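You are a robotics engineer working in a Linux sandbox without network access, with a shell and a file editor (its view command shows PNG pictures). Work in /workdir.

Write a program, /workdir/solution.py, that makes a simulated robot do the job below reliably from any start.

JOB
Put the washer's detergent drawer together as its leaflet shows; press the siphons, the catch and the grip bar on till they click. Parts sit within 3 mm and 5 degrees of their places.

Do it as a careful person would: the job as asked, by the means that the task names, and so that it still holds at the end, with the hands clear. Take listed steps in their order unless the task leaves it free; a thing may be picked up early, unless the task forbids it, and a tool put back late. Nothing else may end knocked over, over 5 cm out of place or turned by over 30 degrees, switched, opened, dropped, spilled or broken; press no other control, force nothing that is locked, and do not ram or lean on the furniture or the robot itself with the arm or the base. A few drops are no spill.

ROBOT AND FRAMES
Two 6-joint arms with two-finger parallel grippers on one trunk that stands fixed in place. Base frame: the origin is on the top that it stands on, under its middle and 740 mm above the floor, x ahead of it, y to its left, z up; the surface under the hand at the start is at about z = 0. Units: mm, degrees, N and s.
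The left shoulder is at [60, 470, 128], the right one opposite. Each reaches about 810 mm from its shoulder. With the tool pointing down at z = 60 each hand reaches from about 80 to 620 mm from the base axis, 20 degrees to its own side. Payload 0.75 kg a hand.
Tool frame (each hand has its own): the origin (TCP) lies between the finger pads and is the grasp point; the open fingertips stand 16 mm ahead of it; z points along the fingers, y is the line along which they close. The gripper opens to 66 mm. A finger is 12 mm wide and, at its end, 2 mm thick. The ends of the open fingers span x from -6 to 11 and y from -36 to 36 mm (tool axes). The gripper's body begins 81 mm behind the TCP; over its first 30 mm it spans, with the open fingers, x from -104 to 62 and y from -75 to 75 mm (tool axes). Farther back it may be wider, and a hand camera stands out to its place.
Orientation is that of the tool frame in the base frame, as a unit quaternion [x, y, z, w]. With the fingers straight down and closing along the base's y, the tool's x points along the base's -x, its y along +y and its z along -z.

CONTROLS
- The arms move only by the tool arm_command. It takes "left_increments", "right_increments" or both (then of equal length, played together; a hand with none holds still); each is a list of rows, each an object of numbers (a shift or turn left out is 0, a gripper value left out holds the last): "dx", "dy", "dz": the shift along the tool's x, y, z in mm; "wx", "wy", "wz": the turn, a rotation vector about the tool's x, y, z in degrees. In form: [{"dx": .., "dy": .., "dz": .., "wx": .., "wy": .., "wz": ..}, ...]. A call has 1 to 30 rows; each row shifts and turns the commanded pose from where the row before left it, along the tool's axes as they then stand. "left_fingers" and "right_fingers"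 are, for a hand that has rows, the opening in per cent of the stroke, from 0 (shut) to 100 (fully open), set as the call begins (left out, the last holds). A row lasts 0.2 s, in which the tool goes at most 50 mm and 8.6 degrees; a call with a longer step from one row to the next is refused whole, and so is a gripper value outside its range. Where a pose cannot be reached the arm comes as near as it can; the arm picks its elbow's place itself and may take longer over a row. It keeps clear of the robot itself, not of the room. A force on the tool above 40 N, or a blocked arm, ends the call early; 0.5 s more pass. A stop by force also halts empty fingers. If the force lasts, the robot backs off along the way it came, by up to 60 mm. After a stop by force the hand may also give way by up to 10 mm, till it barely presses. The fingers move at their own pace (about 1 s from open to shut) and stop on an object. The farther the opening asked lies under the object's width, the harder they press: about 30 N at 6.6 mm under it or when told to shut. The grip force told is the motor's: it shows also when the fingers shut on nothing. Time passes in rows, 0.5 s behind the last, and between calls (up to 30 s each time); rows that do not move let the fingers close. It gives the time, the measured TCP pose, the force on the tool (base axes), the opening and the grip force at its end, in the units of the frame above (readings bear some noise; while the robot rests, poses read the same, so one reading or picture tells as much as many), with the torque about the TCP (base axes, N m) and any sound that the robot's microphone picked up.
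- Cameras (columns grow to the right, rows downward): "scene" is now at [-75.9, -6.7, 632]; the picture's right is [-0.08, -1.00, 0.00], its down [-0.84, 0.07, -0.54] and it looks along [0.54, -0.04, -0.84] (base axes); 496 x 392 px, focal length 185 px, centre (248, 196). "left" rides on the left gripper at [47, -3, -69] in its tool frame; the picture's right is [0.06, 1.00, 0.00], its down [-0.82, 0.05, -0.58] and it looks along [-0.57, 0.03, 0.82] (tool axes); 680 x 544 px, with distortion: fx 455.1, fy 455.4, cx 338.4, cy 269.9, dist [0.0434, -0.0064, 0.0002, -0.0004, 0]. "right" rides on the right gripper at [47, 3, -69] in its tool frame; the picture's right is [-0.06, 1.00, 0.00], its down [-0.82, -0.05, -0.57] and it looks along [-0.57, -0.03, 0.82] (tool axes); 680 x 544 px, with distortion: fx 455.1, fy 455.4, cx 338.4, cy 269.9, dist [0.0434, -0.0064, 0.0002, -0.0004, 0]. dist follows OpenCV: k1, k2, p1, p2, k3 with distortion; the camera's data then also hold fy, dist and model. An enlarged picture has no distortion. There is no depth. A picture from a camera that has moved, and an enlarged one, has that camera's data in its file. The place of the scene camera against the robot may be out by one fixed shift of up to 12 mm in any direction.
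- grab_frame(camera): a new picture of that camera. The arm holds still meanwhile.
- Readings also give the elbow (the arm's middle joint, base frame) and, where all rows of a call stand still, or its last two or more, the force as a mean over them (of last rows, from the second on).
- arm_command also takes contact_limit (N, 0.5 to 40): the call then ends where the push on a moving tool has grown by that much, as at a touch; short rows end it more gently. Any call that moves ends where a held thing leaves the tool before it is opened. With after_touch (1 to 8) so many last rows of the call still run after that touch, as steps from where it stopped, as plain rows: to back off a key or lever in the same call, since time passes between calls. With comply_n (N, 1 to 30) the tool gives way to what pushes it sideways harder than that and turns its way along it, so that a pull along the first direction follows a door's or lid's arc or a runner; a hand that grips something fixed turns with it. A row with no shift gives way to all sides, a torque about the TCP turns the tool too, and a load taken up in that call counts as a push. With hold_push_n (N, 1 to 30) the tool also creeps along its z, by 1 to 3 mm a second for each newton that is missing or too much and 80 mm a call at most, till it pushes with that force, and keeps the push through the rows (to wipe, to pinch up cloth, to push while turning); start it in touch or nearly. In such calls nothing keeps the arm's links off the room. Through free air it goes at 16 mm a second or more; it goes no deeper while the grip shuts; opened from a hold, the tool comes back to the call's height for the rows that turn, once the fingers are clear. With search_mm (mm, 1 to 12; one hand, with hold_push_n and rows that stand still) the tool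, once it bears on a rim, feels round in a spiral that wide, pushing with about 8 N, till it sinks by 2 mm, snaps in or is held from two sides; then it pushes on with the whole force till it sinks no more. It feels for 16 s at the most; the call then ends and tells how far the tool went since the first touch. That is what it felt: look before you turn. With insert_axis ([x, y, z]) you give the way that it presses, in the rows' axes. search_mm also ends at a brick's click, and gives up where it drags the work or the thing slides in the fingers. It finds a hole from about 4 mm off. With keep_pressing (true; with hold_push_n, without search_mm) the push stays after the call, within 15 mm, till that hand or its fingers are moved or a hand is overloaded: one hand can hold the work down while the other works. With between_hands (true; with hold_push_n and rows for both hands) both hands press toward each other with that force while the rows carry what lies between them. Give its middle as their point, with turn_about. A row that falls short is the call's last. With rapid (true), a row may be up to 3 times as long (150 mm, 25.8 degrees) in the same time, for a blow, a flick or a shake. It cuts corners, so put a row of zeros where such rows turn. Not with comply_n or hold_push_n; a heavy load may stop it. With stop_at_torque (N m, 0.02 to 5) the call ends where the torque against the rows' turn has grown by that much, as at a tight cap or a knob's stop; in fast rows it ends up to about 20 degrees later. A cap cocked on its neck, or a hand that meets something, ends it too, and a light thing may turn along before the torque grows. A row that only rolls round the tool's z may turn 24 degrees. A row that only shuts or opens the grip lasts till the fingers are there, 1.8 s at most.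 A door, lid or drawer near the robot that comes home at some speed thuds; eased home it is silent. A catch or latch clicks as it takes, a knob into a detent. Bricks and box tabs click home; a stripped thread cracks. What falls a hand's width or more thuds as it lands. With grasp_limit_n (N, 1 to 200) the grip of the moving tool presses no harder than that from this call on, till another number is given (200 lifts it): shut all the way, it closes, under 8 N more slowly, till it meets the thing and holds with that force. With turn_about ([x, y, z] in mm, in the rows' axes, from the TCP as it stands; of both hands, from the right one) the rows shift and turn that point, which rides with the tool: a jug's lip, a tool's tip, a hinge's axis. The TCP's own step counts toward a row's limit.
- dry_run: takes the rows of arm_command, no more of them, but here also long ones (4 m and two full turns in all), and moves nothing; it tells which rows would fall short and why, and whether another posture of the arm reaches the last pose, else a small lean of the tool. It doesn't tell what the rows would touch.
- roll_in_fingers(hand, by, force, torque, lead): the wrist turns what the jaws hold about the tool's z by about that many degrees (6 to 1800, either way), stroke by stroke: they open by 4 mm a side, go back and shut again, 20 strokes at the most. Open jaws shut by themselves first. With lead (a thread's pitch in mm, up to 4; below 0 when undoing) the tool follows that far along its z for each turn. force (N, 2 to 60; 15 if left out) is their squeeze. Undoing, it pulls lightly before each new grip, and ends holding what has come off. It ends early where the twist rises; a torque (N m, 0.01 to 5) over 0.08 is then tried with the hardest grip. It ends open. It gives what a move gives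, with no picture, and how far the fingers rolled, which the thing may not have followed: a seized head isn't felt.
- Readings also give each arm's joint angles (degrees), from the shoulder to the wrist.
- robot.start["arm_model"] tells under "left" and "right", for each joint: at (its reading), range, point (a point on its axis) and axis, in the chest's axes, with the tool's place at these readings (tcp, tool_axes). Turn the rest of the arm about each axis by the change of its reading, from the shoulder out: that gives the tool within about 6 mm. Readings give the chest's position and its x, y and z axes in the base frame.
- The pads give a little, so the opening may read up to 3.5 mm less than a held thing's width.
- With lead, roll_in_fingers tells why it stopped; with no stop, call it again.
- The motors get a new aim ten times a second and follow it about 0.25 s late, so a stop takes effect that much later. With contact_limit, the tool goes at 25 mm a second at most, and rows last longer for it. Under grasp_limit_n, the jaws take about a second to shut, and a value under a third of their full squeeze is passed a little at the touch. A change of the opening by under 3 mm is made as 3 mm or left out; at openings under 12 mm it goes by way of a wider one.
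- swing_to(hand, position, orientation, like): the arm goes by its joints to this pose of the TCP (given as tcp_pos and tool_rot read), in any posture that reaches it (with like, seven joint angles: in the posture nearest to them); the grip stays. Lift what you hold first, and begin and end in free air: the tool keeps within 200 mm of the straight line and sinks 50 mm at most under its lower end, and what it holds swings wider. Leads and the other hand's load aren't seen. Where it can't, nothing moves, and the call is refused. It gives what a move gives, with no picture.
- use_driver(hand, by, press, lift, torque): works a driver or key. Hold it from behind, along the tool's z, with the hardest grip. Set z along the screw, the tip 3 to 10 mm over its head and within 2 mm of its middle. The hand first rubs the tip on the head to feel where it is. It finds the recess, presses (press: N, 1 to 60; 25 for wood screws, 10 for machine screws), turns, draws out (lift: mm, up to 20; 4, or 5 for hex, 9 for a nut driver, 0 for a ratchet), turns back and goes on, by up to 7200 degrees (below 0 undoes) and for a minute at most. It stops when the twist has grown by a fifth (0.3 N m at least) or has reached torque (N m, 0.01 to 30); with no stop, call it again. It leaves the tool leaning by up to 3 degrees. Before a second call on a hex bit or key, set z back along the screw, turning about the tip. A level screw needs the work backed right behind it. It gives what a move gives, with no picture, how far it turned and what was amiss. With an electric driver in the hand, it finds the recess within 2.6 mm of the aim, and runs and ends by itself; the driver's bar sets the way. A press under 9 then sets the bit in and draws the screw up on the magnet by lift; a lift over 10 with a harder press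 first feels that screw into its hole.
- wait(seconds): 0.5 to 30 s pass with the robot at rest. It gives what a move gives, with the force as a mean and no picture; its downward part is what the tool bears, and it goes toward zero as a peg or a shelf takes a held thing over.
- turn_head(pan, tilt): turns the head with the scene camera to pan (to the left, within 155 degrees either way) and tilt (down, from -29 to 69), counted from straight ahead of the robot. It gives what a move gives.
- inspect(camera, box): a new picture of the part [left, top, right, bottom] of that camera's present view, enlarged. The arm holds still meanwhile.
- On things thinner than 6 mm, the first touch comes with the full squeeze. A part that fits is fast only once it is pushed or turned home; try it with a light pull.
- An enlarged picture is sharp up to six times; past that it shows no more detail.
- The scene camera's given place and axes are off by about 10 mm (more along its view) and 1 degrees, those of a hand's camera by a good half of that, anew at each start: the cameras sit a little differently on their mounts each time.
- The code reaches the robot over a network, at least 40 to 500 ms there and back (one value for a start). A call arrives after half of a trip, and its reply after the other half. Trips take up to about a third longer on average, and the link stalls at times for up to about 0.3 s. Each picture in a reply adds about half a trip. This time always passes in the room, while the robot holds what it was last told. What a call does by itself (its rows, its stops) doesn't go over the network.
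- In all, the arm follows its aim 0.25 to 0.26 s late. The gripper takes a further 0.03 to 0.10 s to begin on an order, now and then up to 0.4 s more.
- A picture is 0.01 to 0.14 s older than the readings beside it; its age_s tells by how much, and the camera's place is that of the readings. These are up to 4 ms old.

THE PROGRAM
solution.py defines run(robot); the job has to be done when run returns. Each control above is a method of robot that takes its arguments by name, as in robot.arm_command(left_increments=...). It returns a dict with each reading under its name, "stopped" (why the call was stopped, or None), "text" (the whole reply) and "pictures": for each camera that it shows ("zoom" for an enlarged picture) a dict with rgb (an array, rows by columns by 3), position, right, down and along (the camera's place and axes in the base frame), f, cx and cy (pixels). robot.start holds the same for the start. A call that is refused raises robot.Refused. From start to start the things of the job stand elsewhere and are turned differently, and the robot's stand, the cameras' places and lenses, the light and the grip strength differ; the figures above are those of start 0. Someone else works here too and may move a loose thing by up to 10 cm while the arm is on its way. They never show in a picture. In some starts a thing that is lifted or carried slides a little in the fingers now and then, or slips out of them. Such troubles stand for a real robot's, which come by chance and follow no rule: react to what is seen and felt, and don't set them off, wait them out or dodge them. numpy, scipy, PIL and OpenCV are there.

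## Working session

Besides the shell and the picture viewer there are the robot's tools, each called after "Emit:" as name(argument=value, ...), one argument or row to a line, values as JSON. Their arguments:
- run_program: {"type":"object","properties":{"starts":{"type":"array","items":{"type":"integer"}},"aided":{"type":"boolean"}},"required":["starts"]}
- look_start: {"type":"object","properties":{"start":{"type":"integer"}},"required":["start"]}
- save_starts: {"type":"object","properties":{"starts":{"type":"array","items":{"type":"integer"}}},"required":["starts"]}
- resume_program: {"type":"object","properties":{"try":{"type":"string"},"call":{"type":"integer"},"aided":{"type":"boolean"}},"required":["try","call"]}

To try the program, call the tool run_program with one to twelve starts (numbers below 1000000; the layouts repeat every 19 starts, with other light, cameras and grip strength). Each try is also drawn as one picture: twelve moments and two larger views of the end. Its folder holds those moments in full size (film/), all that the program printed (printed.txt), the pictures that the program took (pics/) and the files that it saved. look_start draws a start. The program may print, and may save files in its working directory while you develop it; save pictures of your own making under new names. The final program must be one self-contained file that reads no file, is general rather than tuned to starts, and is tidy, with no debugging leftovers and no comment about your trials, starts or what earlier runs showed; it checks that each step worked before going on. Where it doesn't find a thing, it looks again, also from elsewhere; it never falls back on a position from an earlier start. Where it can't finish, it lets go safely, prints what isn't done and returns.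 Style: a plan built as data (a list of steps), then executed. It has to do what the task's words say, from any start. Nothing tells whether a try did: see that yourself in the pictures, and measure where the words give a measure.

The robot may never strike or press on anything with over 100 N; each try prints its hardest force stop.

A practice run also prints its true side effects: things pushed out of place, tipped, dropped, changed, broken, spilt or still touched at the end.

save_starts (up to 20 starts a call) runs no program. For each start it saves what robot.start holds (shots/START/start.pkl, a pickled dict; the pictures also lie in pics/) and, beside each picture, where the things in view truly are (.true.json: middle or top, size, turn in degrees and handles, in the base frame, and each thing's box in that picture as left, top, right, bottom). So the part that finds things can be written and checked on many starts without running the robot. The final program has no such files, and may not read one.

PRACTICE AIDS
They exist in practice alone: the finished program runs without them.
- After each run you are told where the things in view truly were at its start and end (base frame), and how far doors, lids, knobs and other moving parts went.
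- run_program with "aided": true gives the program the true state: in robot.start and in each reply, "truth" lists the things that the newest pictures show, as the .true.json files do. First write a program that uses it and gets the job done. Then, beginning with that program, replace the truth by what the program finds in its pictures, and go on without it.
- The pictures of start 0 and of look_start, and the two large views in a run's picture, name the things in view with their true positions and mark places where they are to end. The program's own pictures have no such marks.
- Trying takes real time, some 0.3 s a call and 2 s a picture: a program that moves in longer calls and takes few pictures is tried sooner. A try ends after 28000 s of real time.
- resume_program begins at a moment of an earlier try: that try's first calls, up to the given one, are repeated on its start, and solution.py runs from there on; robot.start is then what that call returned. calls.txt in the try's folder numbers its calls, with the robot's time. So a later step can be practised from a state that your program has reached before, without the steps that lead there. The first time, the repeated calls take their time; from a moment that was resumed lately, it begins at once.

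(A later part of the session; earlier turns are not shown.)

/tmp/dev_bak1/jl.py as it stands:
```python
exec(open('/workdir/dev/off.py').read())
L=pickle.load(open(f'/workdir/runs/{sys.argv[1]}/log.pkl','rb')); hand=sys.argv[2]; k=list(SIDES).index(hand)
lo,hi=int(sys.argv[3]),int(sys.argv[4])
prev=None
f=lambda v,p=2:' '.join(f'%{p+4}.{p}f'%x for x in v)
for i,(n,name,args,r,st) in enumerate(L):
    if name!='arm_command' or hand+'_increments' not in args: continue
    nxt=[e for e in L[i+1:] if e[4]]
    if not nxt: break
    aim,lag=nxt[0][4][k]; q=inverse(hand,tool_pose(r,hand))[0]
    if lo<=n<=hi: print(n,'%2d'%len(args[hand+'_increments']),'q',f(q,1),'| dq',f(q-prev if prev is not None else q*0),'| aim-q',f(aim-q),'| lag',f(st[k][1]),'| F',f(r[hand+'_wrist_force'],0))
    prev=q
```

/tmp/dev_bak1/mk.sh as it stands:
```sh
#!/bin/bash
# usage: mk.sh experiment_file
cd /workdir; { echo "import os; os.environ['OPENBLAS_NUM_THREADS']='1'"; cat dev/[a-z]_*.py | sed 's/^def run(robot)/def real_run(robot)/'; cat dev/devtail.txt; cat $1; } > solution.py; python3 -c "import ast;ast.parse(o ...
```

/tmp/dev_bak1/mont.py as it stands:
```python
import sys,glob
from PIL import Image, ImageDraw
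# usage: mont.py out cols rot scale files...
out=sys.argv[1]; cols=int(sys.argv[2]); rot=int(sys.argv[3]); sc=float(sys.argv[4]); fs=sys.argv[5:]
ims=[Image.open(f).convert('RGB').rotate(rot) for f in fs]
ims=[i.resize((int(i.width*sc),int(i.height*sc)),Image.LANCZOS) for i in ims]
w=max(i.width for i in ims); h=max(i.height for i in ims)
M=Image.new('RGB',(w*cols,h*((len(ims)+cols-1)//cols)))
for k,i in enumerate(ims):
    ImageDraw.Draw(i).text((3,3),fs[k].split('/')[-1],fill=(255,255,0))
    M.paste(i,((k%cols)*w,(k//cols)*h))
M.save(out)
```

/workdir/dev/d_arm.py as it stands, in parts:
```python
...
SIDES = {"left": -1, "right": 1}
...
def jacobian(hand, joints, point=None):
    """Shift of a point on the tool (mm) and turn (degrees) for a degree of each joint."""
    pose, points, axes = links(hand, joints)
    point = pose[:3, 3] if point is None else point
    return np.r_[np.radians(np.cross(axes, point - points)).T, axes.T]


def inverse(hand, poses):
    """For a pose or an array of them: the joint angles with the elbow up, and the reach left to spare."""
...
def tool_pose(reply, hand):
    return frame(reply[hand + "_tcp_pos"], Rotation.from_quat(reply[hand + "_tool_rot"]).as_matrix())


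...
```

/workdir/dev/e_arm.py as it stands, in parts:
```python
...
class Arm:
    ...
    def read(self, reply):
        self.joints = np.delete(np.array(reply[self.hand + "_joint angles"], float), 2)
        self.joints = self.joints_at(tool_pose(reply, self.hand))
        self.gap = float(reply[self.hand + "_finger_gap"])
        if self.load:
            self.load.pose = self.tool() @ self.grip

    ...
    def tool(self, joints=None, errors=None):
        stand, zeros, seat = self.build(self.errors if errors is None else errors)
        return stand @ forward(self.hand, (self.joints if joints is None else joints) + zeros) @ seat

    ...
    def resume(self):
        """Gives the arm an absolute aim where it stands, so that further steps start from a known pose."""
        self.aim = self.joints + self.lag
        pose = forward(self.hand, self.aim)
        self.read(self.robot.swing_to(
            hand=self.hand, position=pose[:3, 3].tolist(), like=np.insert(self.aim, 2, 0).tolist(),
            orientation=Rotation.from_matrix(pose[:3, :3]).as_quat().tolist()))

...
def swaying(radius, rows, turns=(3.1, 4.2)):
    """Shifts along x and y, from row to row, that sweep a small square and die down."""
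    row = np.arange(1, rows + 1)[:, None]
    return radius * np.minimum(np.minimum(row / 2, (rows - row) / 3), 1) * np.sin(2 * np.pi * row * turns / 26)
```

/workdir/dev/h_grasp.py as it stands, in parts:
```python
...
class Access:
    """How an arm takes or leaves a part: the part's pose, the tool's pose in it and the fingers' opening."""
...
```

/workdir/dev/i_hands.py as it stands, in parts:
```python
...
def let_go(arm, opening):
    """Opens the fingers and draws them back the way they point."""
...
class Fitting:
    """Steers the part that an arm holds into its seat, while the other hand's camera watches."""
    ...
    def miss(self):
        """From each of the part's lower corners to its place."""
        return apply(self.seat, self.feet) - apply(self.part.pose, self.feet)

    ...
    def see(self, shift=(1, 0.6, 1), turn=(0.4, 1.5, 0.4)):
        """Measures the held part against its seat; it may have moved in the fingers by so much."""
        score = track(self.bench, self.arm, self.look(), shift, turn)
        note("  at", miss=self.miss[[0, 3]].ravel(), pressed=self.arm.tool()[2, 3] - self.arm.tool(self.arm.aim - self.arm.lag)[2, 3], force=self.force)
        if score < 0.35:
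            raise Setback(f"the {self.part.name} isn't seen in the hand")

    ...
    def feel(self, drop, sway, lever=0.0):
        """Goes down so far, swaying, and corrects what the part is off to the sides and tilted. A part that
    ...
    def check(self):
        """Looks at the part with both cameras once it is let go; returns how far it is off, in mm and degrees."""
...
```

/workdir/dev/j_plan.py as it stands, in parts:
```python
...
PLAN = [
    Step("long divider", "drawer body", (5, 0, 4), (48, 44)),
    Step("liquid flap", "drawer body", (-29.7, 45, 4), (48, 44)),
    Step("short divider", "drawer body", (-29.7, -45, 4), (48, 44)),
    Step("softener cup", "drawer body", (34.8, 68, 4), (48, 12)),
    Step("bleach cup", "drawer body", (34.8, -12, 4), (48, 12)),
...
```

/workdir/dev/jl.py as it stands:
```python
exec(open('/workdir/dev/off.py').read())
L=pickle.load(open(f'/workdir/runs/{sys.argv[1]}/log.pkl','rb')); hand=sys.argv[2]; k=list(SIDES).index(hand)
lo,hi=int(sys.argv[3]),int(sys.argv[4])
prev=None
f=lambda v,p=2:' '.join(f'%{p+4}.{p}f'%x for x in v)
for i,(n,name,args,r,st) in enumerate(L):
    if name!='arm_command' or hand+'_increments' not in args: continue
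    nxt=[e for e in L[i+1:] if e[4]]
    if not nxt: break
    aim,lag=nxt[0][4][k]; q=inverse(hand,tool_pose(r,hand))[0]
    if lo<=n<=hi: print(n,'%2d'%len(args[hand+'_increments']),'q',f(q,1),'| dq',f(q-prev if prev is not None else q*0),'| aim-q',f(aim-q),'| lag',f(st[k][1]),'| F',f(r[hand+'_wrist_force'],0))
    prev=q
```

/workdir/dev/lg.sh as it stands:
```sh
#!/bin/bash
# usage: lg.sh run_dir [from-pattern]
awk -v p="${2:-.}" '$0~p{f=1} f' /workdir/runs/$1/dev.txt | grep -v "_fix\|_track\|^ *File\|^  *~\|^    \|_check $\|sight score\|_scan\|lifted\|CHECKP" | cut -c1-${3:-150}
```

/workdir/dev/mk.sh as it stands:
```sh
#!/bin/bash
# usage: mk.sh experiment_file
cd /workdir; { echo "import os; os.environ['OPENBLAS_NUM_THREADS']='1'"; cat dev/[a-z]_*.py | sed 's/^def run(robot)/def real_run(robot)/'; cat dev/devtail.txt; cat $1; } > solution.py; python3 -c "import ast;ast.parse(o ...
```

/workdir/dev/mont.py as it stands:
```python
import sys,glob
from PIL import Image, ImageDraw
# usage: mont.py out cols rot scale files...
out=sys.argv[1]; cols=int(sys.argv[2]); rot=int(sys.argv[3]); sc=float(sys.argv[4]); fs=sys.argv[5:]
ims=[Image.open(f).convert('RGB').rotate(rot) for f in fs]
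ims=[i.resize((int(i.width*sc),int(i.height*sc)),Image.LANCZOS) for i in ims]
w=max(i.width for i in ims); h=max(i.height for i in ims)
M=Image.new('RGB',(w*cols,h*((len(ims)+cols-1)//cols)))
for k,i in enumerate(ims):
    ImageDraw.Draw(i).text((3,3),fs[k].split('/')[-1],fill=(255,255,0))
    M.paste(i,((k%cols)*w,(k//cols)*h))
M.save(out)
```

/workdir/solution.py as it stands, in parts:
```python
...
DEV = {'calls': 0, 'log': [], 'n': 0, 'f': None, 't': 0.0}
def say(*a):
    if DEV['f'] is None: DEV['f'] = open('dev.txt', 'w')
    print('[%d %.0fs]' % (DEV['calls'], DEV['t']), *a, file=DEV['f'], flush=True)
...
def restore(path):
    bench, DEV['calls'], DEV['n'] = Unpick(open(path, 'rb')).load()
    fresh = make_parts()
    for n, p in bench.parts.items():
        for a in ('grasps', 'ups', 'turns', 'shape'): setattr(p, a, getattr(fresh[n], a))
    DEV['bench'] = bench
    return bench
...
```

```bash
cd /workdir; dev/lg.sh 028_start7 "STEP softener cup"; echo; dev/lg.sh 028_start5 "STEP liq"; echo; dev/lg.sh 028_start2 "STEP bleach cup"; grep bearings runs/028*/dev.txt
```

```text
[192 461s] STEP softener cup
[194 464s] v097_locate score=0.84 moved=[-0.03 -0.81 -0.02 -0.25 0.11 -0.26] at=[85.4 -230.4 39.3] tilt=0.18
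[196 470s] v099_locate score=0.85 moved=[0.03 0.15 -0.23 0.07 0.09 -0.01] at=[85.5 -230.2 39.0] tilt=0.16
[196 470s] plan part=softener cup hand=right final=True leans=(29.89 30.00) width=3 joints=[64.6 42.1 60.1 -24.4 69.3 -107.3]
[200 481s] v101_pregrasp score=0.83 n=437 moved=[-0.25 0.76 0.78 0.12 -0.02 0.11]
[204 490s] gripped gap=2.10 width=3 miss=[-0.92 0.27 0.99 -0.35 -0.45 -0.09] after=[0.33 0.05 1.00 -0.35 -0.34 -0.09]
[211 506s]   at miss=[1.14 2.38 -59.9 1.01 2.47 -60.2] pressed=-1.23 force=0.00
[215 511s]   at miss=[1.67 -0.08 -49.1 1.71 -0.11 -49.6] pressed=8.90 force=0.00
[218 518s]   at miss=[-0.63 1.74 -41.9 -0.57 1.69 -43.1] pressed=6.21 force=2.20
[221 523s]   at miss=[-0.63 -1.26 -18.4 -0.70 -1.21 -18.0] pressed=8.67 force=2.50
[224 530s]   at miss=[-0.37 1.47 -10.6 -0.19 1.34 -11.5] pressed=5.52 force=-1.80
[227 537s]   at miss=[0.34 -0.09 -5.2 0.44 -0.15 -5.2] pressed=3.21 force=0.80
[230 541s]   at miss=[-0.92 -0.39 -1.67 -0.95 -0.37 -1.61] pressed=5.93 force=2.20
[233 544s]   at miss=[-0.91 -0.53 -0.39 -1.09 -0.41 -0.19] pressed=7.18 force=0.50
[240 554s] v118_check score=0.77 off=[1.15 0.54 0.07 0.13 -0.11 0.05]
[242 565s] STEP bleach cup
[244 568s] v121_locate score=0.88 moved=[-0.11 0.41 -0.39 0.31 0.12 0.06] at=[2.98 -270.5 39.6] tilt=0.27
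[246 576s] v123_locate score=0.74 moved=[0.18 -0.82 -0.75 -0.15 -0.09 -0.07] at=[3.16 -271.3 38.9] tilt=0.09
[246 576s] plan part=bleach cup hand=right final=True leans=(19.91 20.00) width=3 joints=[58.0 31.6 76.1 -15.9 64.9 65.1]
[248 580s] v125_pregrasp score=0.85 n=271 moved=[0.23 0.32 0.21 0.00 0.02 0.03]
[253 590s] gripped gap=2.10 width=3 miss=[0.29 0.32 -0.56 -0.03 0.16 -0.29] after=[0.06 0.24 0.69 -0.03 -0.07 0.02]
[260 604s]   at miss=[0.51 0.96 -62.1 0.32 1.13 -62.4] pressed=-5.62 force=0.00
[264 608s]   at miss=[0.30 0.46 -50.8 -0.09 0.81 -51.4] pressed=9.63 force=0.00
[267 615s]   at miss=[0.96 0.40 -42.8 1.02 0.34 -43.4] pressed=5.02 force=3.40
[270 620s]   at miss=[0.86 -1.17 -19.1 1.13 -1.42 -19.6] pressed=9.15 force=3.00
[273 627s]   at miss=[-0.08 2.62 -9.6 0.64 1.96 -10.8] pressed=3.67 force=-0.90
[276 634s]   at miss=[-0.38 -0.98 -6.3 -0.53 -0.85 -5.9] pressed=3.28 force=0.40
[279 638s]   at miss=[0.16 -0.18 -2.36 0.45 -0.44 -2.19] pressed=6.32 force=2.30
[282 641s]   at miss=[-0.72 -0.55 -0.85 -0.38 -0.86 -0.03] pressed=7.71 force=7.20
[289 651s] v142_check score=0.73 off=[0.37 0.79 0.12 0.11 0.08 -0.23]
[290 656s] STEP softener siphon
[292 659s] v145_locate score=0.86 moved=[-1.77 0.33 1.72 0.66 -0.11 0.55] at=[-16.4 -416.0 16.8] tilt=109.87
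[294 664s] v147_locate score=0.81 moved=[-1.01 -0.13 0.29 -0.00 0.01 -0.21] at=[-17.4 -416.1 17.1] tilt=109.87
[294 664s] plan part=softener siphon hand=right final=True leans=(59.87 50.13) width=16 joints=[69.9 40.0 72.5 -50.9 51.7 -95.1]
[297 673s] v149_pregrasp score=0.77 n=135 moved=[2.36 0.79 -1.46 0.18 -0.12 0.28]
[303 684s] gripped gap=14.40 width=16 miss=[0.57 -0.81 -0.50 -0.23 -0.12 -0.13] after=[0.69 -0.69 -0.33 -0.23 -0.13 -0.13]
[314 717s]   at miss=[-2.33 2.62 -45.8 -2.33 2.62 -46.0] pressed=4.18 force=0.00
[314 717s] v152_host score=0.75 moved=[-0.10 -0.27 -0.11 -0.12 0.26 -0.18]
[314 717s] v153_host score=0.75 moved=[-0.10 -0.27 -0.11 -0.12 0.26 -0.18]
[318 721s]   at miss=[-0.42 0.79 -32.3 -0.42 0.79 -32.4] pressed=8.40 force=0.00
[321 728s]   at miss=[1.48 0.33 -25.9 1.48 0.32 -26.3] pressed=5.59 force=0.10
[323 734s] press h 9.3 F [0.8, 2.3, 3.7] ['stopped', 'time_s', 'chest position', 'chest axes', 'pictures']
[324 736s] press h 6.0 F [-1.1, -2.5, 2.0] 
[325 738s] press h 5.5 F [-0.1, 0.7, 3.1] 
[326 740s] press h 3.8 F [-0.7, 0.7, 3.0] 
[327 741s] press h 3.6 F [-1.2, -1.5, 5.1] 
[328 743s] press h 3.4 F [-1.9, -3.9, 4.5] 
[329 745s] press h 3.1 F [0.6, 6.4, 10.0] 
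[330 746s] press h 3.1 F [2.4, 9.0, 10.0] 
[331 748s] press h 3.1 F [1.6, 9.7, 11.0] 
[332 750s] press h 3.0 F [2.1, 7.5, 10.7] 
[333 752s] press h 3.0 F [2.7, 11.0, 12.2] 
[334 753s] press h 3.0 F [0.3, 5.3, 12.6] 
[335 755s] press h 2.9 F [2.7, 7.1, 13.5] 
[336 757s] press h 2.9 F [2.4, 6.3, 14.2] 
[338 757s]   at miss=[0.70 0.69 -2.40 0.70 0.69 -2.78] pressed=27.72 force=14.20
[345 767s] v160_check score=0.85 off=[0.18 -0.34 3.45 -0.05 0.04 0.00]
[349 782s] STEP bleach siphon
[351 785s] v163_locate score=0.87 moved=[-0.66 -1.07 1.72 -0.03 0.04 0.26] at=[119.1 -381.7 20.8] tilt=80.62
[353 790s] v165_locate score=0.85 moved=[-0.62 0.07 0.96 -0.08 0.08 -0.05] at=[118.4 -381.6 21.8] tilt=80.51
[353 790s] plan part=bleach siphon hand=right final=True leans=(42.35 40.10) width=16 joints=[43.6 27.1 91.2 50.5 42.0 -77.4]
[356 800s] v167_pregrasp score=0.84 n=141 moved=[0.12 -0.41 0.73 -0.21 0.15 -0.21]
[360 809s] gripped gap=26.20 width=16 miss=[-0.32 0.48 0.30 -0.12 -0.16 -0.06] after=[0.57 1.46 0.55 -0.26 -0.09 -0.12]
[365 818s] Traceback (most recent call last):
<run_path>.Setback: the fingers didn't close on the bleach siphon as they should


[86 232s] STEP liquid flap
[88 236s] v047_locate score=0.71 moved=[0.31 0.05 -0.37 0.15 0.04 -0.01] at=[-69.7 310.1 39.6] tilt=0.16
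[90 244s] v049_locate score=0.47 moved=[-0.50 0.24 0.29 -0.20 -0.02 0.13] at=[-70.2 310.3 39.9] tilt=0.04
[95 260s] v053_locate score=0.70 moved=[-0.59 0.27 1.22 -0.43 -0.22 -0.39] at=[-69.7 310.0 39.7] tilt=0.30
[97 268s] v055_locate score=0.47 moved=[-0.52 0.20 0.36 0.03 -0.16 0.16] at=[-70.2 310.2 40.0] tilt=0.16
[102 284s] v059_locate score=0.73 moved=[-0.76 0.36 1.37 0.09 -0.56 -0.05] at=[-69.7 310.0 39.6] tilt=0.27
[104 292s] v061_locate score=0.47 moved=[-0.59 0.40 0.32 -0.10 0.15 0.01] at=[-70.3 310.4 39.9] tilt=0.23
[109 308s] v065_locate score=0.73 moved=[-0.70 0.14 1.43 0.07 -0.26 0.04] at=[-69.7 309.9 39.9] tilt=0.27
[109 308s] Traceback (most recent call last):
<run_path>.Setback: the liquid flap can't be made out


[260 593s] STEP bleach cup
[262 596s] v129_locate score=0.85 moved=[-0.33 1.18 0.93 0.44 0.65 -0.01] at=[-5.0 -229.2 38.7] tilt=0.11
[264 603s] v131_locate score=0.84 moved=[0.73 -0.18 0.16 -0.01 0.01 0.07] at=[-4.27 -229.4 38.8] tilt=0.13
[264 603s] plan part=bleach cup hand=right final=True leans=(30.12 29.99) width=3 joints=[59.0 34.0 75.6 -31.2 57.5 -104.9]
[266 611s] v133_pregrasp score=0.38 n=382 moved=[-0.47 0.77 -2.34 -0.01 0.03 -0.02]
[266 611s] Traceback (most recent call last):
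<run_path>.Setback: the bleach cup isn't where it was

runs/028_start1/dev.txt:[9 19s] v001_bearings score=0.80 stand=[-398.1 -13.3] shift=[7.0 12.6 -1.81]
runs/028_start2/dev.txt:[9 17s] v001_bearings score=0.67 stand=[-396.3 1.24] shift=[7.6 5.5 4.67]
runs/028_start5/dev.txt:[9 20s] v001_bearings score=0.85 stand=[-444.7 -0.92] shift=[65.6 -0.65 -4.42]
runs/028_start7/dev.txt:[9 18s] v001_bearings score=0.60 stand=[-371.6 8.9] shift=[51.8 -7.9 -6.0]
runs/028_start7/dev.txt:[11 24s] v002_bearings score=0.63 stand=[-371.6 8.9] shift=[62.6 -17.3 4.57]
runs/028_start7/dev.txt:[13 32s] v003_bearings score=0.48 stand=[-371.6 8.9] shift=[17.4 -11.2 0.48]
runs/028_start7/dev.txt:[15 42s] v004_bearings score=0.54 stand=[-371.6 8.9] shift=[45.9 -9.8 -2.15]
runs/028_start7/dev.txt:[17 48s] v005_bearings score=0.68 stand=[-371.6 8.9] shift=[45.8 1.10 -12.4]
```

```bash
cd /workdir; python3 dev/mont.py /tmp/m.png 3 0 0.8 runs/028_start1/v163_locate.jpg runs/028_start1/v165_locate.jpg runs/028_start5/v049_locate.jpg runs/028_start2/v133_pregrasp.jpg runs/028_start7/v167_pregrasp.jpg runs/028_start7/v003_bearings.jpg; python3 dev/jl.py 028_start1 right 316 340; python3 dev/jl.py 028_start7 right 321 340; grep "_fix" runs/028_start2/dev.txt | tail -4
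```

```text
317 28 q  52.8  41.4  59.2  17.2  45.8 -37.4 | dq  -0.01   0.32   0.20   0.36  -0.85  -0.54 | aim-q   0.20  -0.91   0.05  -0.23  -0.52   0.60 | lag   0.15  -1.39  -0.24   0.16  -0.09   0.25 | F   -2   -3    1
320 14 q  52.8  41.6  61.6  18.1  42.7 -38.8 | dq   0.04   0.19   2.38   0.82  -3.14  -1.36 | aim-q   0.25  -0.50   0.34   0.05  -0.80   0.02 | lag   0.15  -1.39  -0.24   0.16  -0.09   0.25 | F    2    2    3
321  5 q  52.9  41.8  61.7  18.1  42.4 -38.8 | dq   0.07   0.18   0.10   0.04  -0.29  -0.03 | aim-q   0.30  -0.68   0.57  -0.16  -0.79   0.10 | lag   0.15  -1.39  -0.24   0.16  -0.09   0.25 | F    1    2    4
322  5 q  52.9  41.8  62.3  17.9  41.9 -38.8 | dq   0.02  -0.03   0.58  -0.15  -0.52  -0.05 | aim-q   0.35  -0.69   0.40  -0.11  -0.57   0.11 | lag   0.15  -1.39  -0.24   0.16  -0.09   0.25 | F    3    3    3
323  5 q  53.0  41.9  62.7  17.8  41.4 -38.8 | dq   0.08   0.13   0.38  -0.10  -0.49   0.07 | aim-q   0.35  -0.74   0.25   0.06  -0.36  -0.03 | lag   0.15  -1.39  -0.24   0.16  -0.09   0.25 | F    4    5    2
324  5 q  53.1  42.0  62.8  17.9  41.2 -38.9 | dq   0.06   0.06   0.11   0.07  -0.20  -0.11 | aim-q   0.34  -0.69   0.34   0.21  -0.48  -0.10 | lag   0.15  -1.39  -0.24   0.16  -0.09   0.25 | F    3    3    3
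325  5 q  53.1  41.9  63.0  17.9  40.8 -38.9 | dq   0.03  -0.02   0.25   0.03  -0.37   0.02 | aim-q   0.30  -0.54   0.27   0.43  -0.37  -0.34 | lag   0.15  -1.39  -0.24   0.16  -0.09   0.25 | F    2    3    5
326  5 q  53.1  42.0  63.0  18.7  40.9 -39.8 | dq  -0.03   0.03  -0.01   0.75   0.04  -0.96 | aim-q   0.33  -0.41   0.36  -0.12  -0.56   0.48 | lag   0.15  -1.39  -0.24   0.16  -0.09   0.25 | F   -0   -2    5
327  5 q  53.1  41.9  63.3  18.8  40.4 -39.8 | dq   0.07  -0.04   0.24   0.11  -0.45   0.08 | aim-q   0.20  -0.16   0.05  -0.26  -0.01   0.38 | lag   0.15  -1.39  -0.24   0.16  -0.09   0.25 | F    2    3    8
328  5 q  53.2  41.9  63.3  18.6  40.4 -39.5 | dq   0.02  -0.03   0.03  -0.20  -0.03   0.22 | aim-q   0.11   0.09  -0.14  -0.27   0.31   0.28 | lag   0.15  -1.39  -0.24   0.16  -0.09   0.25 | F   -4   -5    8
329  5 q  53.1  41.9  63.2  18.7  40.5 -39.9 | dq  -0.03   0.01  -0.03   0.11   0.09  -0.34 | aim-q   0.07   0.30  -0.27  -0.51   0.49   0.71 | lag   0.15  -1.39  -0.24   0.16  -0.09   0.25 | F   -4   -3    8
330  5 q  53.0  42.2  62.5  18.7  41.5 -39.9 | dq  -0.15   0.30  -0.72   0.00   1.02  -0.02 | aim-q   0.13   0.24   0.25  -0.59  -0.22   0.81 | lag   0.15  -1.39  -0.24   0.16  -0.09   0.25 | F   -6   -9    6
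331  5 q  53.0  42.1  62.8  18.7  41.1 -40.0 | dq   0.00  -0.09   0.25   0.05  -0.37  -0.10 | aim-q   0.10   0.42   0.23  -0.55  -0.13   0.71 | lag   0.15  -1.39  -0.24   0.16  -0.09   0.25 | F   -2   -1    9
332  5 q  53.0  42.2  62.6  18.6  41.1 -39.7 | dq   0.01   0.09  -0.15  -0.10   0.03   0.25 | aim-q   0.08   0.46   0.46  -0.44  -0.22   0.40 | lag   0.15  -1.39  -0.24   0.16  -0.09   0.25 | F   -2   -2   12
333  5 q  53.0  42.2  62.7  18.8  41.0 -39.9 | dq  -0.02   0.01   0.06   0.20  -0.17  -0.17 | aim-q   0.10   0.50   0.64  -0.63  -0.21   0.48 | lag   0.15  -1.39  -0.24   0.16  -0.09   0.25 | F    1    2   13
334  5 q  53.0  42.2  62.7  18.8  40.9 -39.8 | dq  -0.01   0.01   0.00  -0.00  -0.05   0.07 | aim-q   0.12   0.54   0.84  -0.77  -0.21   0.44 | lag   0.15  -1.39  -0.24   0.16  -0.09   0.25 | F   -3   -5   10
337  3 q  52.9  42.2  62.7  19.0  41.0 -40.0 | dq  -0.03  -0.00  -0.03   0.18   0.04  -0.12 | aim-q   0.19  -1.39  -0.21  -0.02  -0.13   0.37 | lag   0.15  -1.39  -0.24   0.16  -0.09   0.25 | F   -4   -6   -0
338  6 q  52.9  42.2  62.7  19.2  40.7 -40.0 | dq   0.01  -0.01   0.08   0.17  -0.22  -0.05 | aim-q   0.18  -1.38  -0.30  -0.19   0.10   0.42 | lag   0.15  -1.39  -0.24   0.16  -0.09   0.25 | F    3    4    1
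339  7 q  52.1  38.6  66.8  19.9  41.1 -41.0 | dq  -0.80  -3.67   4.06   0.68   0.34  -1.01 | aim-q   0.07  -2.93   0.15   0.01   0.23   0.31 | lag   0.15  -1.39  -0.24   0.16  -0.09   0.25 | F   10   12   -2
340  6 q  51.1  33.5  71.1  19.9  42.7 -41.5 | dq  -1.08  -5.00   4.34   0.08   1.65  -0.50 | aim-q  -0.03  -2.96   0.52   0.50  -0.26  -0.20 | lag   0.15  -1.39  -0.24   0.16  -0.09   0.25 | F   10   12   -1
322 14 q  69.9  39.5  70.7 -48.3  53.4 -97.8 | dq  -0.24   0.87   1.47  -1.72  -2.22   2.99 | aim-q   0.28  -0.93   0.77  -0.79  -0.58   0.61 | lag   0.22  -1.54   0.09  -0.31  -0.09   0.19 | F    2    3    3
323  5 q  69.9  39.6  71.0 -48.6  53.1 -97.3 | dq   0.02   0.10   0.35  -0.25  -0.28   0.43 | aim-q   0.33  -0.88   0.55  -0.73  -0.23   0.33 | lag   0.22  -1.54   0.09  -0.31  -0.09   0.19 | F    1    2    4
324  5 q  70.0  39.7  71.4 -49.0  52.9 -97.1 | dq   0.12   0.17   0.36  -0.41  -0.18   0.24 | aim-q   0.27  -0.83   0.21  -0.51   0.02   0.19 | lag   0.22  -1.54   0.09  -0.31  -0.09   0.19 | F   -1   -2    2
325  5 q  70.0  39.8  71.3 -49.0  53.0 -97.1 | dq   0.01   0.11  -0.11  -0.01   0.11  -0.03 | aim-q   0.21  -0.75   0.37  -0.64  -0.26   0.40 | lag   0.22  -1.54   0.09  -0.31  -0.09   0.19 | F   -0    1    3
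326  5 q  70.0  40.0  71.4 -49.3  52.8 -97.0 | dq  -0.01   0.17   0.11  -0.27  -0.28   0.10 | aim-q   0.17  -0.76   0.37  -0.52  -0.22   0.57 | lag   0.22  -1.54   0.09  -0.31  -0.09   0.19 | F   -1    1    3
327  5 q  70.0  40.1  71.2 -49.5  52.7 -97.0 | dq   0.02   0.14  -0.13  -0.18  -0.05   0.01 | aim-q   0.08  -0.84   0.75  -0.44  -0.49   0.87 | lag   0.22  -1.54   0.09  -0.31  -0.09   0.19 | F   -1   -2    5
328  5 q  70.0  40.1  71.3 -49.5  52.6 -96.8 | dq  -0.03  -0.03   0.09  -0.04  -0.12   0.19 | aim-q   0.01  -0.86   1.08  -0.41  -0.76   0.98 | lag   0.22  -1.54   0.09  -0.31  -0.09   0.19 | F   -2   -4    4
329  5 q  70.0  40.0  71.8 -50.2  52.0 -96.5 | dq  -0.03  -0.10   0.49  -0.70  -0.63   0.37 | aim-q  -0.04  -0.77   0.92   0.31  -0.40   0.80 | lag   0.22  -1.54   0.09  -0.31  -0.09   0.19 | F    1    6   10
330  5 q  69.9  39.9  72.0 -50.3  51.7 -96.2 | dq  -0.05  -0.10   0.21  -0.07  -0.27   0.26 | aim-q  -0.09  -0.73   1.00   0.80  -0.35   0.37 | lag   0.22  -1.54   0.09  -0.31  -0.09   0.19 | F    2    9   10
331  5 q  69.9  39.9  72.0 -50.2  51.7 -96.1 | dq  -0.02   0.00  -0.02   0.06   0.05   0.06 | aim-q  -0.15  -0.73   1.16   1.22  -0.43  -0.03 | lag   0.22  -1.54   0.09  -0.31  -0.09   0.19 | F    2   10   11
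332  5 q  69.8  39.8  72.2 -49.9  51.6 -96.5 | dq  -0.09  -0.14   0.15   0.29  -0.11  -0.33 | aim-q  -0.11  -0.55   1.10   1.39  -0.30  -0.06 | lag   0.22  -1.54   0.09  -0.31  -0.09   0.19 | F    2    8   11
333  5 q  69.7  39.7  72.2 -49.6  51.5 -96.7 | dq  -0.09  -0.10   0.04   0.37  -0.12  -0.26 | aim-q  -0.02  -0.34   1.11   1.25  -0.16   0.05 | lag   0.22  -1.54   0.09  -0.31  -0.09   0.19 | F    3   11   12
334  5 q  69.7  39.6  72.3 -49.6  51.5 -96.7 | dq  -0.01  -0.04   0.07  -0.02  -0.03   0.03 | aim-q   0.04  -0.13   1.08   1.24  -0.07   0.05 | lag   0.22  -1.54   0.09  -0.31  -0.09   0.19 | F    0    5   13
335  5 q  69.7  39.6  72.4 -49.6  51.4 -96.8 | dq  -0.00  -0.04   0.10  -0.02  -0.08  -0.06 | aim-q   0.11   0.10   0.98   1.24   0.10   0.12 | lag   0.22  -1.54   0.09  -0.31  -0.09   0.19 | F    3    7   14
336  5 q  69.7  39.5  72.5 -49.6  51.2 -96.8 | dq  -0.03  -0.09   0.16  -0.03  -0.22  -0.02 | aim-q   0.19   0.38   0.81   1.24   0.38   0.16 | lag   0.22  -1.54   0.09  -0.31  -0.09   0.19 | F    2    6   14
339  3 q  69.7  39.5  72.5 -49.8  51.2 -96.7 | dq   0.03   0.01  -0.02  -0.19   0.02   0.12 | aim-q   0.18  -1.54   0.11  -0.13  -0.11   0.08 | lag   0.22  -1.54   0.09  -0.31  -0.09   0.19 | F    2    6    2
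340  6 q  69.7  39.5  72.6 -49.9  51.2 -96.6 | dq   0.00  -0.02   0.10  -0.05  -0.05   0.08 | aim-q   0.18  -1.52   0.01  -0.08  -0.06  -0.00 | lag   0.22  -1.54   0.09  -0.31  -0.09   0.19 | F    1    4    0
[212 492s] v106_fix score=0.70 off=[-1.41 -0.08 1.17 -0.48 0.06 -0.22]
[262 596s] v128_fix score=0.91 off=[-0.68 0.48 -0.80 0.09 -0.16 -0.11]
[264 603s] v130_fix score=0.80 off=[0.93 0.45 0.24 -0.05 0.05 0.07]
[266 611s] v132_fix score=0.87 off=[0.56 0.79 0.63 -0.16 0.16 -0.05]
```

View /tmp/m.png

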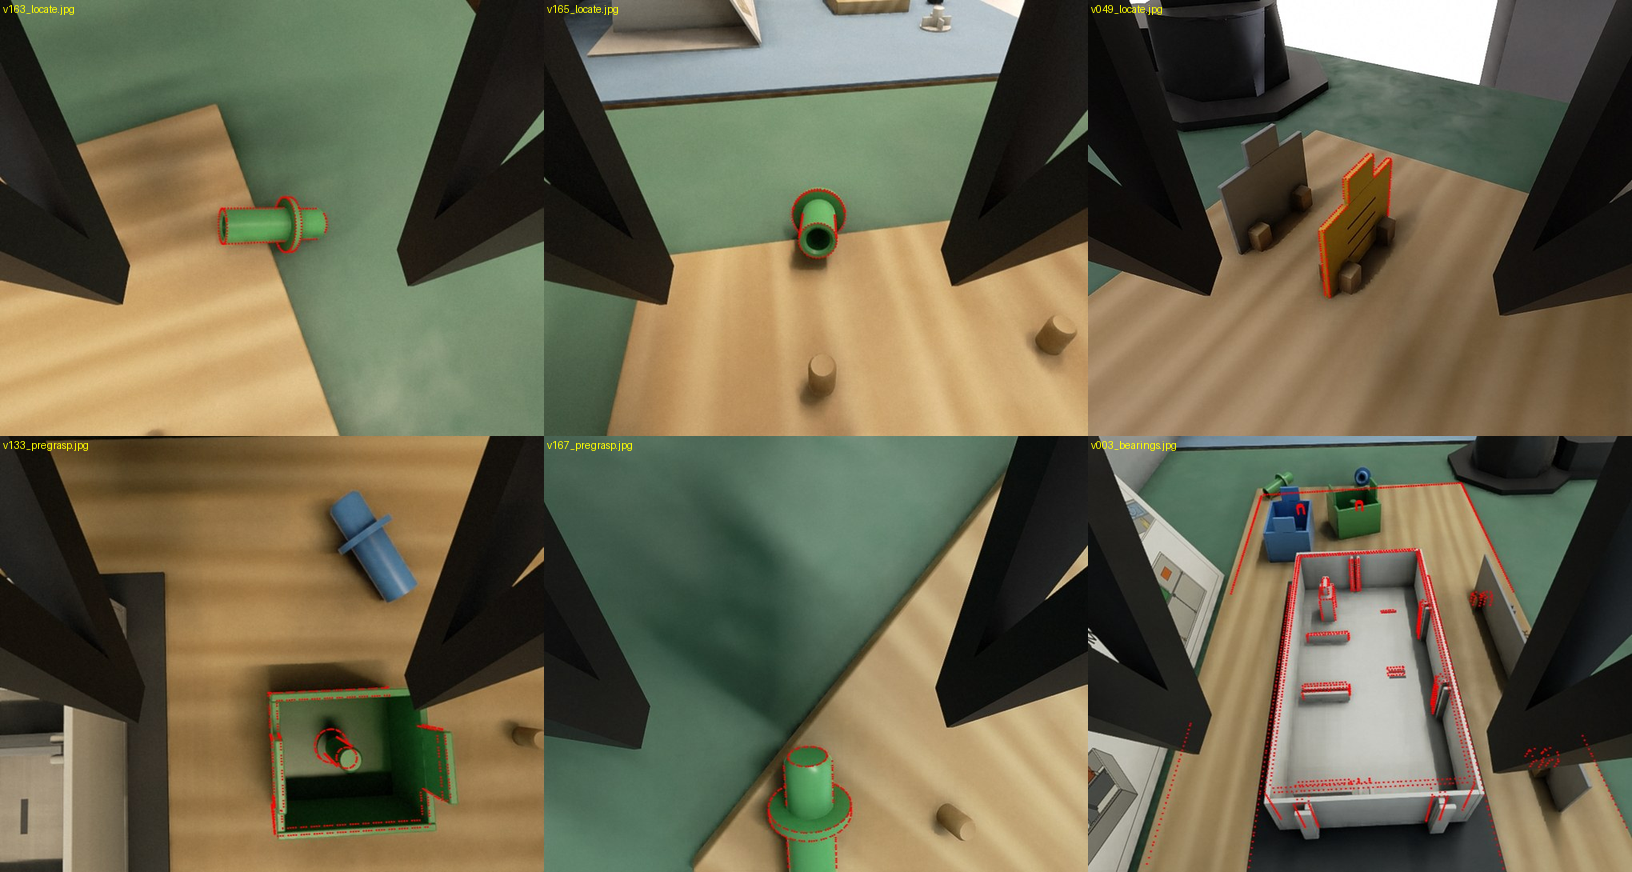

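```bash
cd /workdir; cat > /tmp/k.py <<'EOF'
exec(open('/workdir/dev/off.py').read())
for run in ['028_start1','028_start7','028_start2']:
  L=pickle.load(open(f'/workdir/runs/{run}/log.pkl','rb'))
  for k,hand in enumerate(SIDES):
    D=[];T=[];Q=[]
    for i,(n,name,args,r,st) in enumerate(L[:-1]):
        if name!='arm_command' or hand+'_increments' not in args or not L[i+1][4]: continue
        aim,lag=L[i+1][4][k]; q=inverse(hand,tool_pose(r,hand))[0]
        J=jacobian(hand,q); w=np.r_[np.array(r[hand+'_wrist_force']),np.array(r[hand+'_moment'])]
        tau=np.degrees(J[:3].T)@w[:3]/1000+J[3:].T@w[3:]
        if np.abs(aim-q).max()<8: D.append(aim-q);T.append(tau);Q.append(q)
    D=np.array(D);T=np.array(T)
    out=[]
    for j in range(6):
        A=np.c_[D[:,j],np.ones(len(D))]; c=np.linalg.lstsq(A,T[:,j],rcond=None)[0]; out.append('%.2f@%.2f(%.2f)'%(-c[0],-c[1]/c[0],np.std(A@c-T[:,j])))
    print(run,hand,len(D),*out)
print(L[-3][3]['text'])
EOF
python3 /tmp/k.py; grep "CHECKP" runs/028_start[17]/dev.txt
```

```text
028_start1 left 92 0.19@-0.18(0.66) 0.64@-0.90(1.21) 3.42@-0.43(1.76) -0.02@-0.48(0.26) 0.29@0.23(1.49) 0.01@-1.47(0.03)
028_start1 right 126 0.67@0.26(0.76) 1.15@-1.28(1.67) 1.98@-0.34(2.10) 0.15@0.25(0.30) 0.71@-0.10(1.48) 0.00@1.21(0.03)
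028_start7 left 72 0.61@-0.03(0.58) 0.51@-0.65(1.24) 3.72@-0.13(1.72) 0.35@0.05(0.23) -0.40@-0.36(1.56) 0.06@-0.03(0.03)
028_start7 right 153 0.31@0.35(0.60) 1.16@-1.41(1.76) 3.27@-0.18(1.55) 0.77@-0.17(0.35) 0.15@-0.30(1.17) 0.03@0.10(0.04)
028_start2 left 102 0.42@-0.10(0.58) 0.76@-0.85(1.23) 2.99@-0.60(1.73) -0.00@-3.26(0.22) 0.08@2.35(1.43) 0.01@-0.22(0.03)
028_start2 right 54 0.67@-0.03(0.62) 0.19@-1.55(1.03) 2.92@-0.03(1.75) -0.07@0.17(0.26) -0.07@-0.84(1.54) 0.01@-0.29(0.03)
1.02 times; it has an f, cx and cy of its own
runs/028_start1/dev.txt:[43 121s] CHECKPOINT survey call 43 cpu 24
runs/028_start1/dev.txt:[89 227s] CHECKPOINT long_divider call 89 cpu 35
runs/028_start1/dev.txt:[135 336s] CHECKPOINT liquid_flap call 135 cpu 40
runs/028_start1/dev.txt:[177 444s] CHECKPOINT short_divider call 177 cpu 46
runs/028_start1/dev.txt:[231 563s] CHECKPOINT softener_cup call 231 cpu 53
runs/028_start1/dev.txt:[289 688s] CHECKPOINT bleach_cup call 289 cpu 61
runs/028_start1/dev.txt:[319 767s] CHECKPOINT in_softener_siphon call 319 cpu 66
runs/028_start1/dev.txt:[344 815s] CHECKPOINT softener_siphon call 344 cpu 67
runs/028_start7/dev.txt:[52 151s] CHECKPOINT survey call 52 cpu 37
runs/028_start7/dev.txt:[104 259s] CHECKPOINT long_divider call 104 cpu 49
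runs/028_start7/dev.txt:[147 357s] CHECKPOINT liquid_flap call 147 cpu 54
runs/028_start7/dev.txt:[192 461s] CHECKPOINT short_divider call 192 cpu 61
runs/028_start7/dev.txt:[242 565s] CHECKPOINT softener_cup call 242 cpu 68
runs/028_start7/dev.txt:[290 656s] CHECKPOINT bleach_cup call 290 cpu 74
runs/028_start7/dev.txt:[321 728s] CHECKPOINT in_softener_siphon call 321 cpu 79
runs/028_start7/dev.txt:[349 782s] CHECKPOINT softener_siphon call 349 cpu 80
```

```bash
cd /workdir; cat > /tmp/x8.txt <<'EOF'
def dev_run(robot):
    b = restore(f'/workdir/runs/028_start{START}/ck_in_softener_siphon.pkl')
    arm = b.arms[1]; step = PLAN[5]
    f = Fitting(b, step, Access(arm, None, None, 16, 30))
    f.see(); f.feel(f.height - 4, swaying(0.8, 12)); f.see()
    for push in (8, 16, 23, 30):
        axis = (-arm.tool()[2, :3]).tolist()
        r = robot.arm_command(right_increments=[{'dx': 0}] * 6, hold_push_n=push, insert_axis=axis, **OPT)
        for a in b.arms: a.read(r)
        say('push', push, 'h', f.miss[[0, 3]].ravel().round(1), r['text'])
        if 'click' in r['text']: break
    r = robot.wait(seconds=1); arm.read(r); say('wait', f.miss[[0, 3]].ravel().round(1), r['right_wrist_force'])
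    f.see()
    arm.resume(); say('resumed', f.miss[[0, 3]].ravel().round(1), DEV['log'][-1][3]['right_wrist_force'])
    let_go(arm, 30); f.check()
START=1; OPT={}
EOF
dev/mk.sh /tmp/x8.txt
```

```text
(no output)
```

Emit:
resume_program(
  try="028_start1",
  call=319,
)

```text
start 1: the program ran to its end; ended at 798 s after 20 calls; force stops 0; side effects: none; picture: runs/029_start1/film.png
truly, at the start (base frame, mm): long divider middle [251.0, 0.0, 33.0], turned -90.0 degrees; short divider middle [259.0, 310.0, 40.0], turned -90.0 degrees; liquid flap middle [319.0, 310.0, 40.0], turned -90.0 degrees; softener cup middle [555.0, -363.0, 38.0], turned -173.0 degrees; bleach cup middle [384.0, -230.0, 39.0], turned -90.0 degrees; front panel middle [411.0, 398.0, 46.0], turned 93.0 degrees; softener siphon middle [437.0, -467.0, 13.0], turned 87.0 degrees; bleach siphon middle [461.0, -405.0, 16.0], turned -38.0 degrees; release catch middle [323.0, -272.0, 18.0], turned 178.0 degrees; grip bar middle [555.0, 291.0, 15.0], turned -104.0 degrees; drawer body middle [389.0, 4.0, 37.0], turned -90.0 degrees; detergent drawer board middle [379.0, 10.0, 12.0], turned -90.0 degrees; detergent drawer leaflet middle [649.0, 10.0, 133.0], turned -90.0 degrees
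truly, at the end (base frame, mm): long divider middle [396.0, 2.0, 39.0], turned -90.0 degrees; liquid flap middle [365.0, 47.0, 46.0], turned 0.0 degrees; softener cup middle [428.0, 71.0, 45.0], turned -90.0 degrees; bleach cup middle [431.0, -9.0, 45.0], turned -90.0 degrees; front panel middle [411.0, 398.0, 46.0], turned 93.0 degrees; softener siphon middle [428.0, 71.0, 50.0], turned -128.0 degrees; bleach siphon middle [461.0, -405.0, 16.0], turned -38.0 degrees; release catch middle [323.0, -272.0, 18.0], turned 178.0 degrees; grip bar middle [556.0, 291.0, 15.0], turned -104.0 degrees; drawer body middle [395.0, 6.0, 37.0], turned -90.0 degrees; detergent drawer board middle [379.0, 10.0, 12.0], turned -90.0 degrees; detergent drawer leaflet middle [649.0, 10.0, 133.0], turned -90.0 degrees
```

```bash
cd /workdir; grep -v "_track" runs/029_start1/dev.txt | grep -v "^left\|joint\|elbow\|chest\|head" | cut -c1-330
```

```text
[321 0s] sight score=(0.79 0.82) own=[0.14 0.49 -0.19 0.00 0.02 -0.04] mate=[-0.05 -0.39 -0.29] body=[-0.08 0.00 -0.04]
[321 0s]   at miss=[0.07 -0.53 -26.5 0.07 -0.53 -26.3] pressed=7.14 force=0.00
[324 773s] sight score=(0.68 0.83) own=[0.19 -0.34 0.14 0.11 -0.06 -0.13] mate=[0.02 0.02 0.03] body=[0.05 -0.04 -0.02]
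[324 773s]   at miss=[-1.08 0.18 -8.1 -1.09 0.17 -8.5] pressed=11.96 force=4.00
[325 776s] push 8 h [-1.5 -2.3 -2.5 -1.5 -2.3 -2.6] time_s: 776.5
right_tcp_pos: [418.1, 75.6, 74.1]
right_tool_rot: [-0.621, 0.712, 0.174, 0.277]
right_wrist_force: [-0.4, 0.1, 12.0]
right_mean force: [0.43, 1.1, 8.48]
right_moment: [-0.28, 0.28, 0.1]
right_finger_gap: 14.6
right_grip_force: 24.5
[326 778s] push 16 h [-2.4 -4.  -2.6 -2.4 -4.  -2.4] time_s: 778.5
right_tcp_pos: [418.3, 76.8, 73.9]
right_tool_rot: [-0.622, 0.709, 0.178, 0.282]
right_wrist_force: [-2.0, -1.5, 16.4]
right_mean force: [-2.31, -2.09, 14.65]
right_moment: [-0.37, 0.25, 0.1]
right_finger_gap: 14.6
right_grip_force: 24.7
[327 781s] push 23 h [-4.7 -7.7 -2.2 -4.7 -7.8 -1.5] time_s: 780.6
right_tcp_pos: [419.2, 79.7, 73.1]
right_tool_rot: [-0.619, 0.705, 0.183, 0.293]
right_wrist_force: [-5.1, -5.9, 23.8]
right_mean force: [-5.56, -5.14, 20.42]
right_moment: [-0.35, 0.34, 0.1]
right_finger_gap: 14.6
right_grip_force: 24.9
[328 783s] SOUND heard: snap
[328 783s] push 30 h [ -7.  -11.3  -0.4  -7.1 -11.4   0.7] time_s: 782.6
right_tcp_pos: [420.0, 82.5, 71.0]
right_tool_rot: [-0.618, 0.7, 0.188, 0.304]
right_wrist_force: [-8.2, -8.0, 27.6]
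right_mean force: [-8.4, -7.71, 26.33]
right_moment: [-0.27, 0.35, 0.12]
right_finger_gap: 14.6
right_grip_force: 25.0
heard: snap
[329 784s] wait [ -7.1 -11.7   1.3  -7.1 -11.7   2.6] [-10.2, -9.1, 28.5]
[331 784s] sight score=(0.41 0.78) own=[0.17 0.04 0.26 -0.04 -0.01 0.02] mate=[-0.01 -0.09 0.30] body=[4.60 4.63 -0.32]
[331 784s]   at miss=[-0.81 -0.69 -1.54 -0.82 -0.71 -2.52] pressed=1.44 force=4.00
[332 787s] resumed [-1.1 -0.9 -1.5 -1.1 -0.9 -2.5] [-0.5, -2.5, 2.1]
[339 797s] sight score=(0.77 0.78) own=[-0.48 0.16 -0.22 -0.06 0.02 0.08] mate=[-0.02 0.01 -0.12] body=[0.29 0.31 0.03]
[339 797s] v164_check score=0.35 off=[-2.21 0.94 2.25 -2.21 2.55 0.02]
[339 797s] v165_check 
```

```bash
cd /workdir; ls runs/029_start1/*.jpg | tail -5;  python3 dev/mont.py /tmp/m.png 2 0 1.2 runs/029_start1/v163_track.jpg runs/029_start1/v162_track.jpg runs/029_start1/v164_check.jpg runs/029_start1/v165_check.jpg; python3 - <<'EOF'
import json
for t in json.load(open('/workdir/shots/1/pics/000_scene.true.json')).items(): print(str(t)[:1500])
EOF
```

```text
runs/029_start1/v161_track.jpg
runs/029_start1/v162_track.jpg
runs/029_start1/v163_track.jpg
runs/029_start1/v164_check.jpg
runs/029_start1/v165_check.jpg
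('time_s', 0.0)
('things', [{'name': 'long divider', 'centre': [251.0, 0.0, 33.0], 'size': [253.0, 9.0, 48.0], 'yaw': -90.0, 'tilt': 0, 'foot_top_z': [9.0, 57.0], 'box': [199, 226, 276, 237]}, {'name': 'short divider', 'centre': [259.0, 310.0, 40.0], 'size': [65.0, 3.0, 62.0], 'yaw': -90.0, 'tilt': 0, 'foot_top_z': [9.0, 71.0], 'box': [132, 228, 157, 238]}, {'name': 'liquid flap', 'centre': [319.0, 310.0, 40.0], 'size': [65.0, 3.0, 62.0], 'yaw': -90.0, 'tilt': 0, 'foot_top_z': [9.0, 71.0], 'box': [137, 213, 161, 223]}, {'name': 'softener cup', 'centre': [555.0, -363.0, 38.0], 'size': [80.0, 54.0, 60.0], 'yaw': -173.0, 'tilt': 12, 'foot_top_z': [0.0, 76.0], 'box': [310, 154, 331, 176]}, {'name': 'bleach cup', 'centre': [384.0, -230.0, 39.0], 'size': [60.0, 54.0, 60.0], 'yaw': -90.0, 'tilt': 0, 'foot_top_z': [9.0, 69.0], 'box': [288, 190, 309, 208]}, {'name': 'front panel', 'centre': [411.0, 398.0, 46.0], 'size': [21.0, 152.0, 74.0], 'yaw': 93.0, 'tilt': 0, 'foot_top_z': [9.0, 83.0], 'box': [126, 195, 140, 219]}, {'name': 'softener siphon', 'centre': [437.0, -467.0, 13.0], 'size': [28.0, 28.0, 53.0], 'yaw': 87.0, 'tilt': 80, 'foot_top_z': [-8.0, 33.0], 'box': [345, 184, 359, 193]}, {'name': 'bleach siphon', 'centre': [461.0, -405.0, 16.0], 'size': [28.0, 28.0, 53.0], 'yaw': -38.0, 'tilt': 110, 'foot_top_z': [-12.0, 43.0], 'box': [329, 180, 342, 188]}, {'name': 'release catch', 'centre': [323.0, -272.0, 18.0], 'size': [32.0, 18.0, 25.0], 'yaw': 178.0, 'tilt': 90, 'foot_top_z': [9.0, 27.0], 'box
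```

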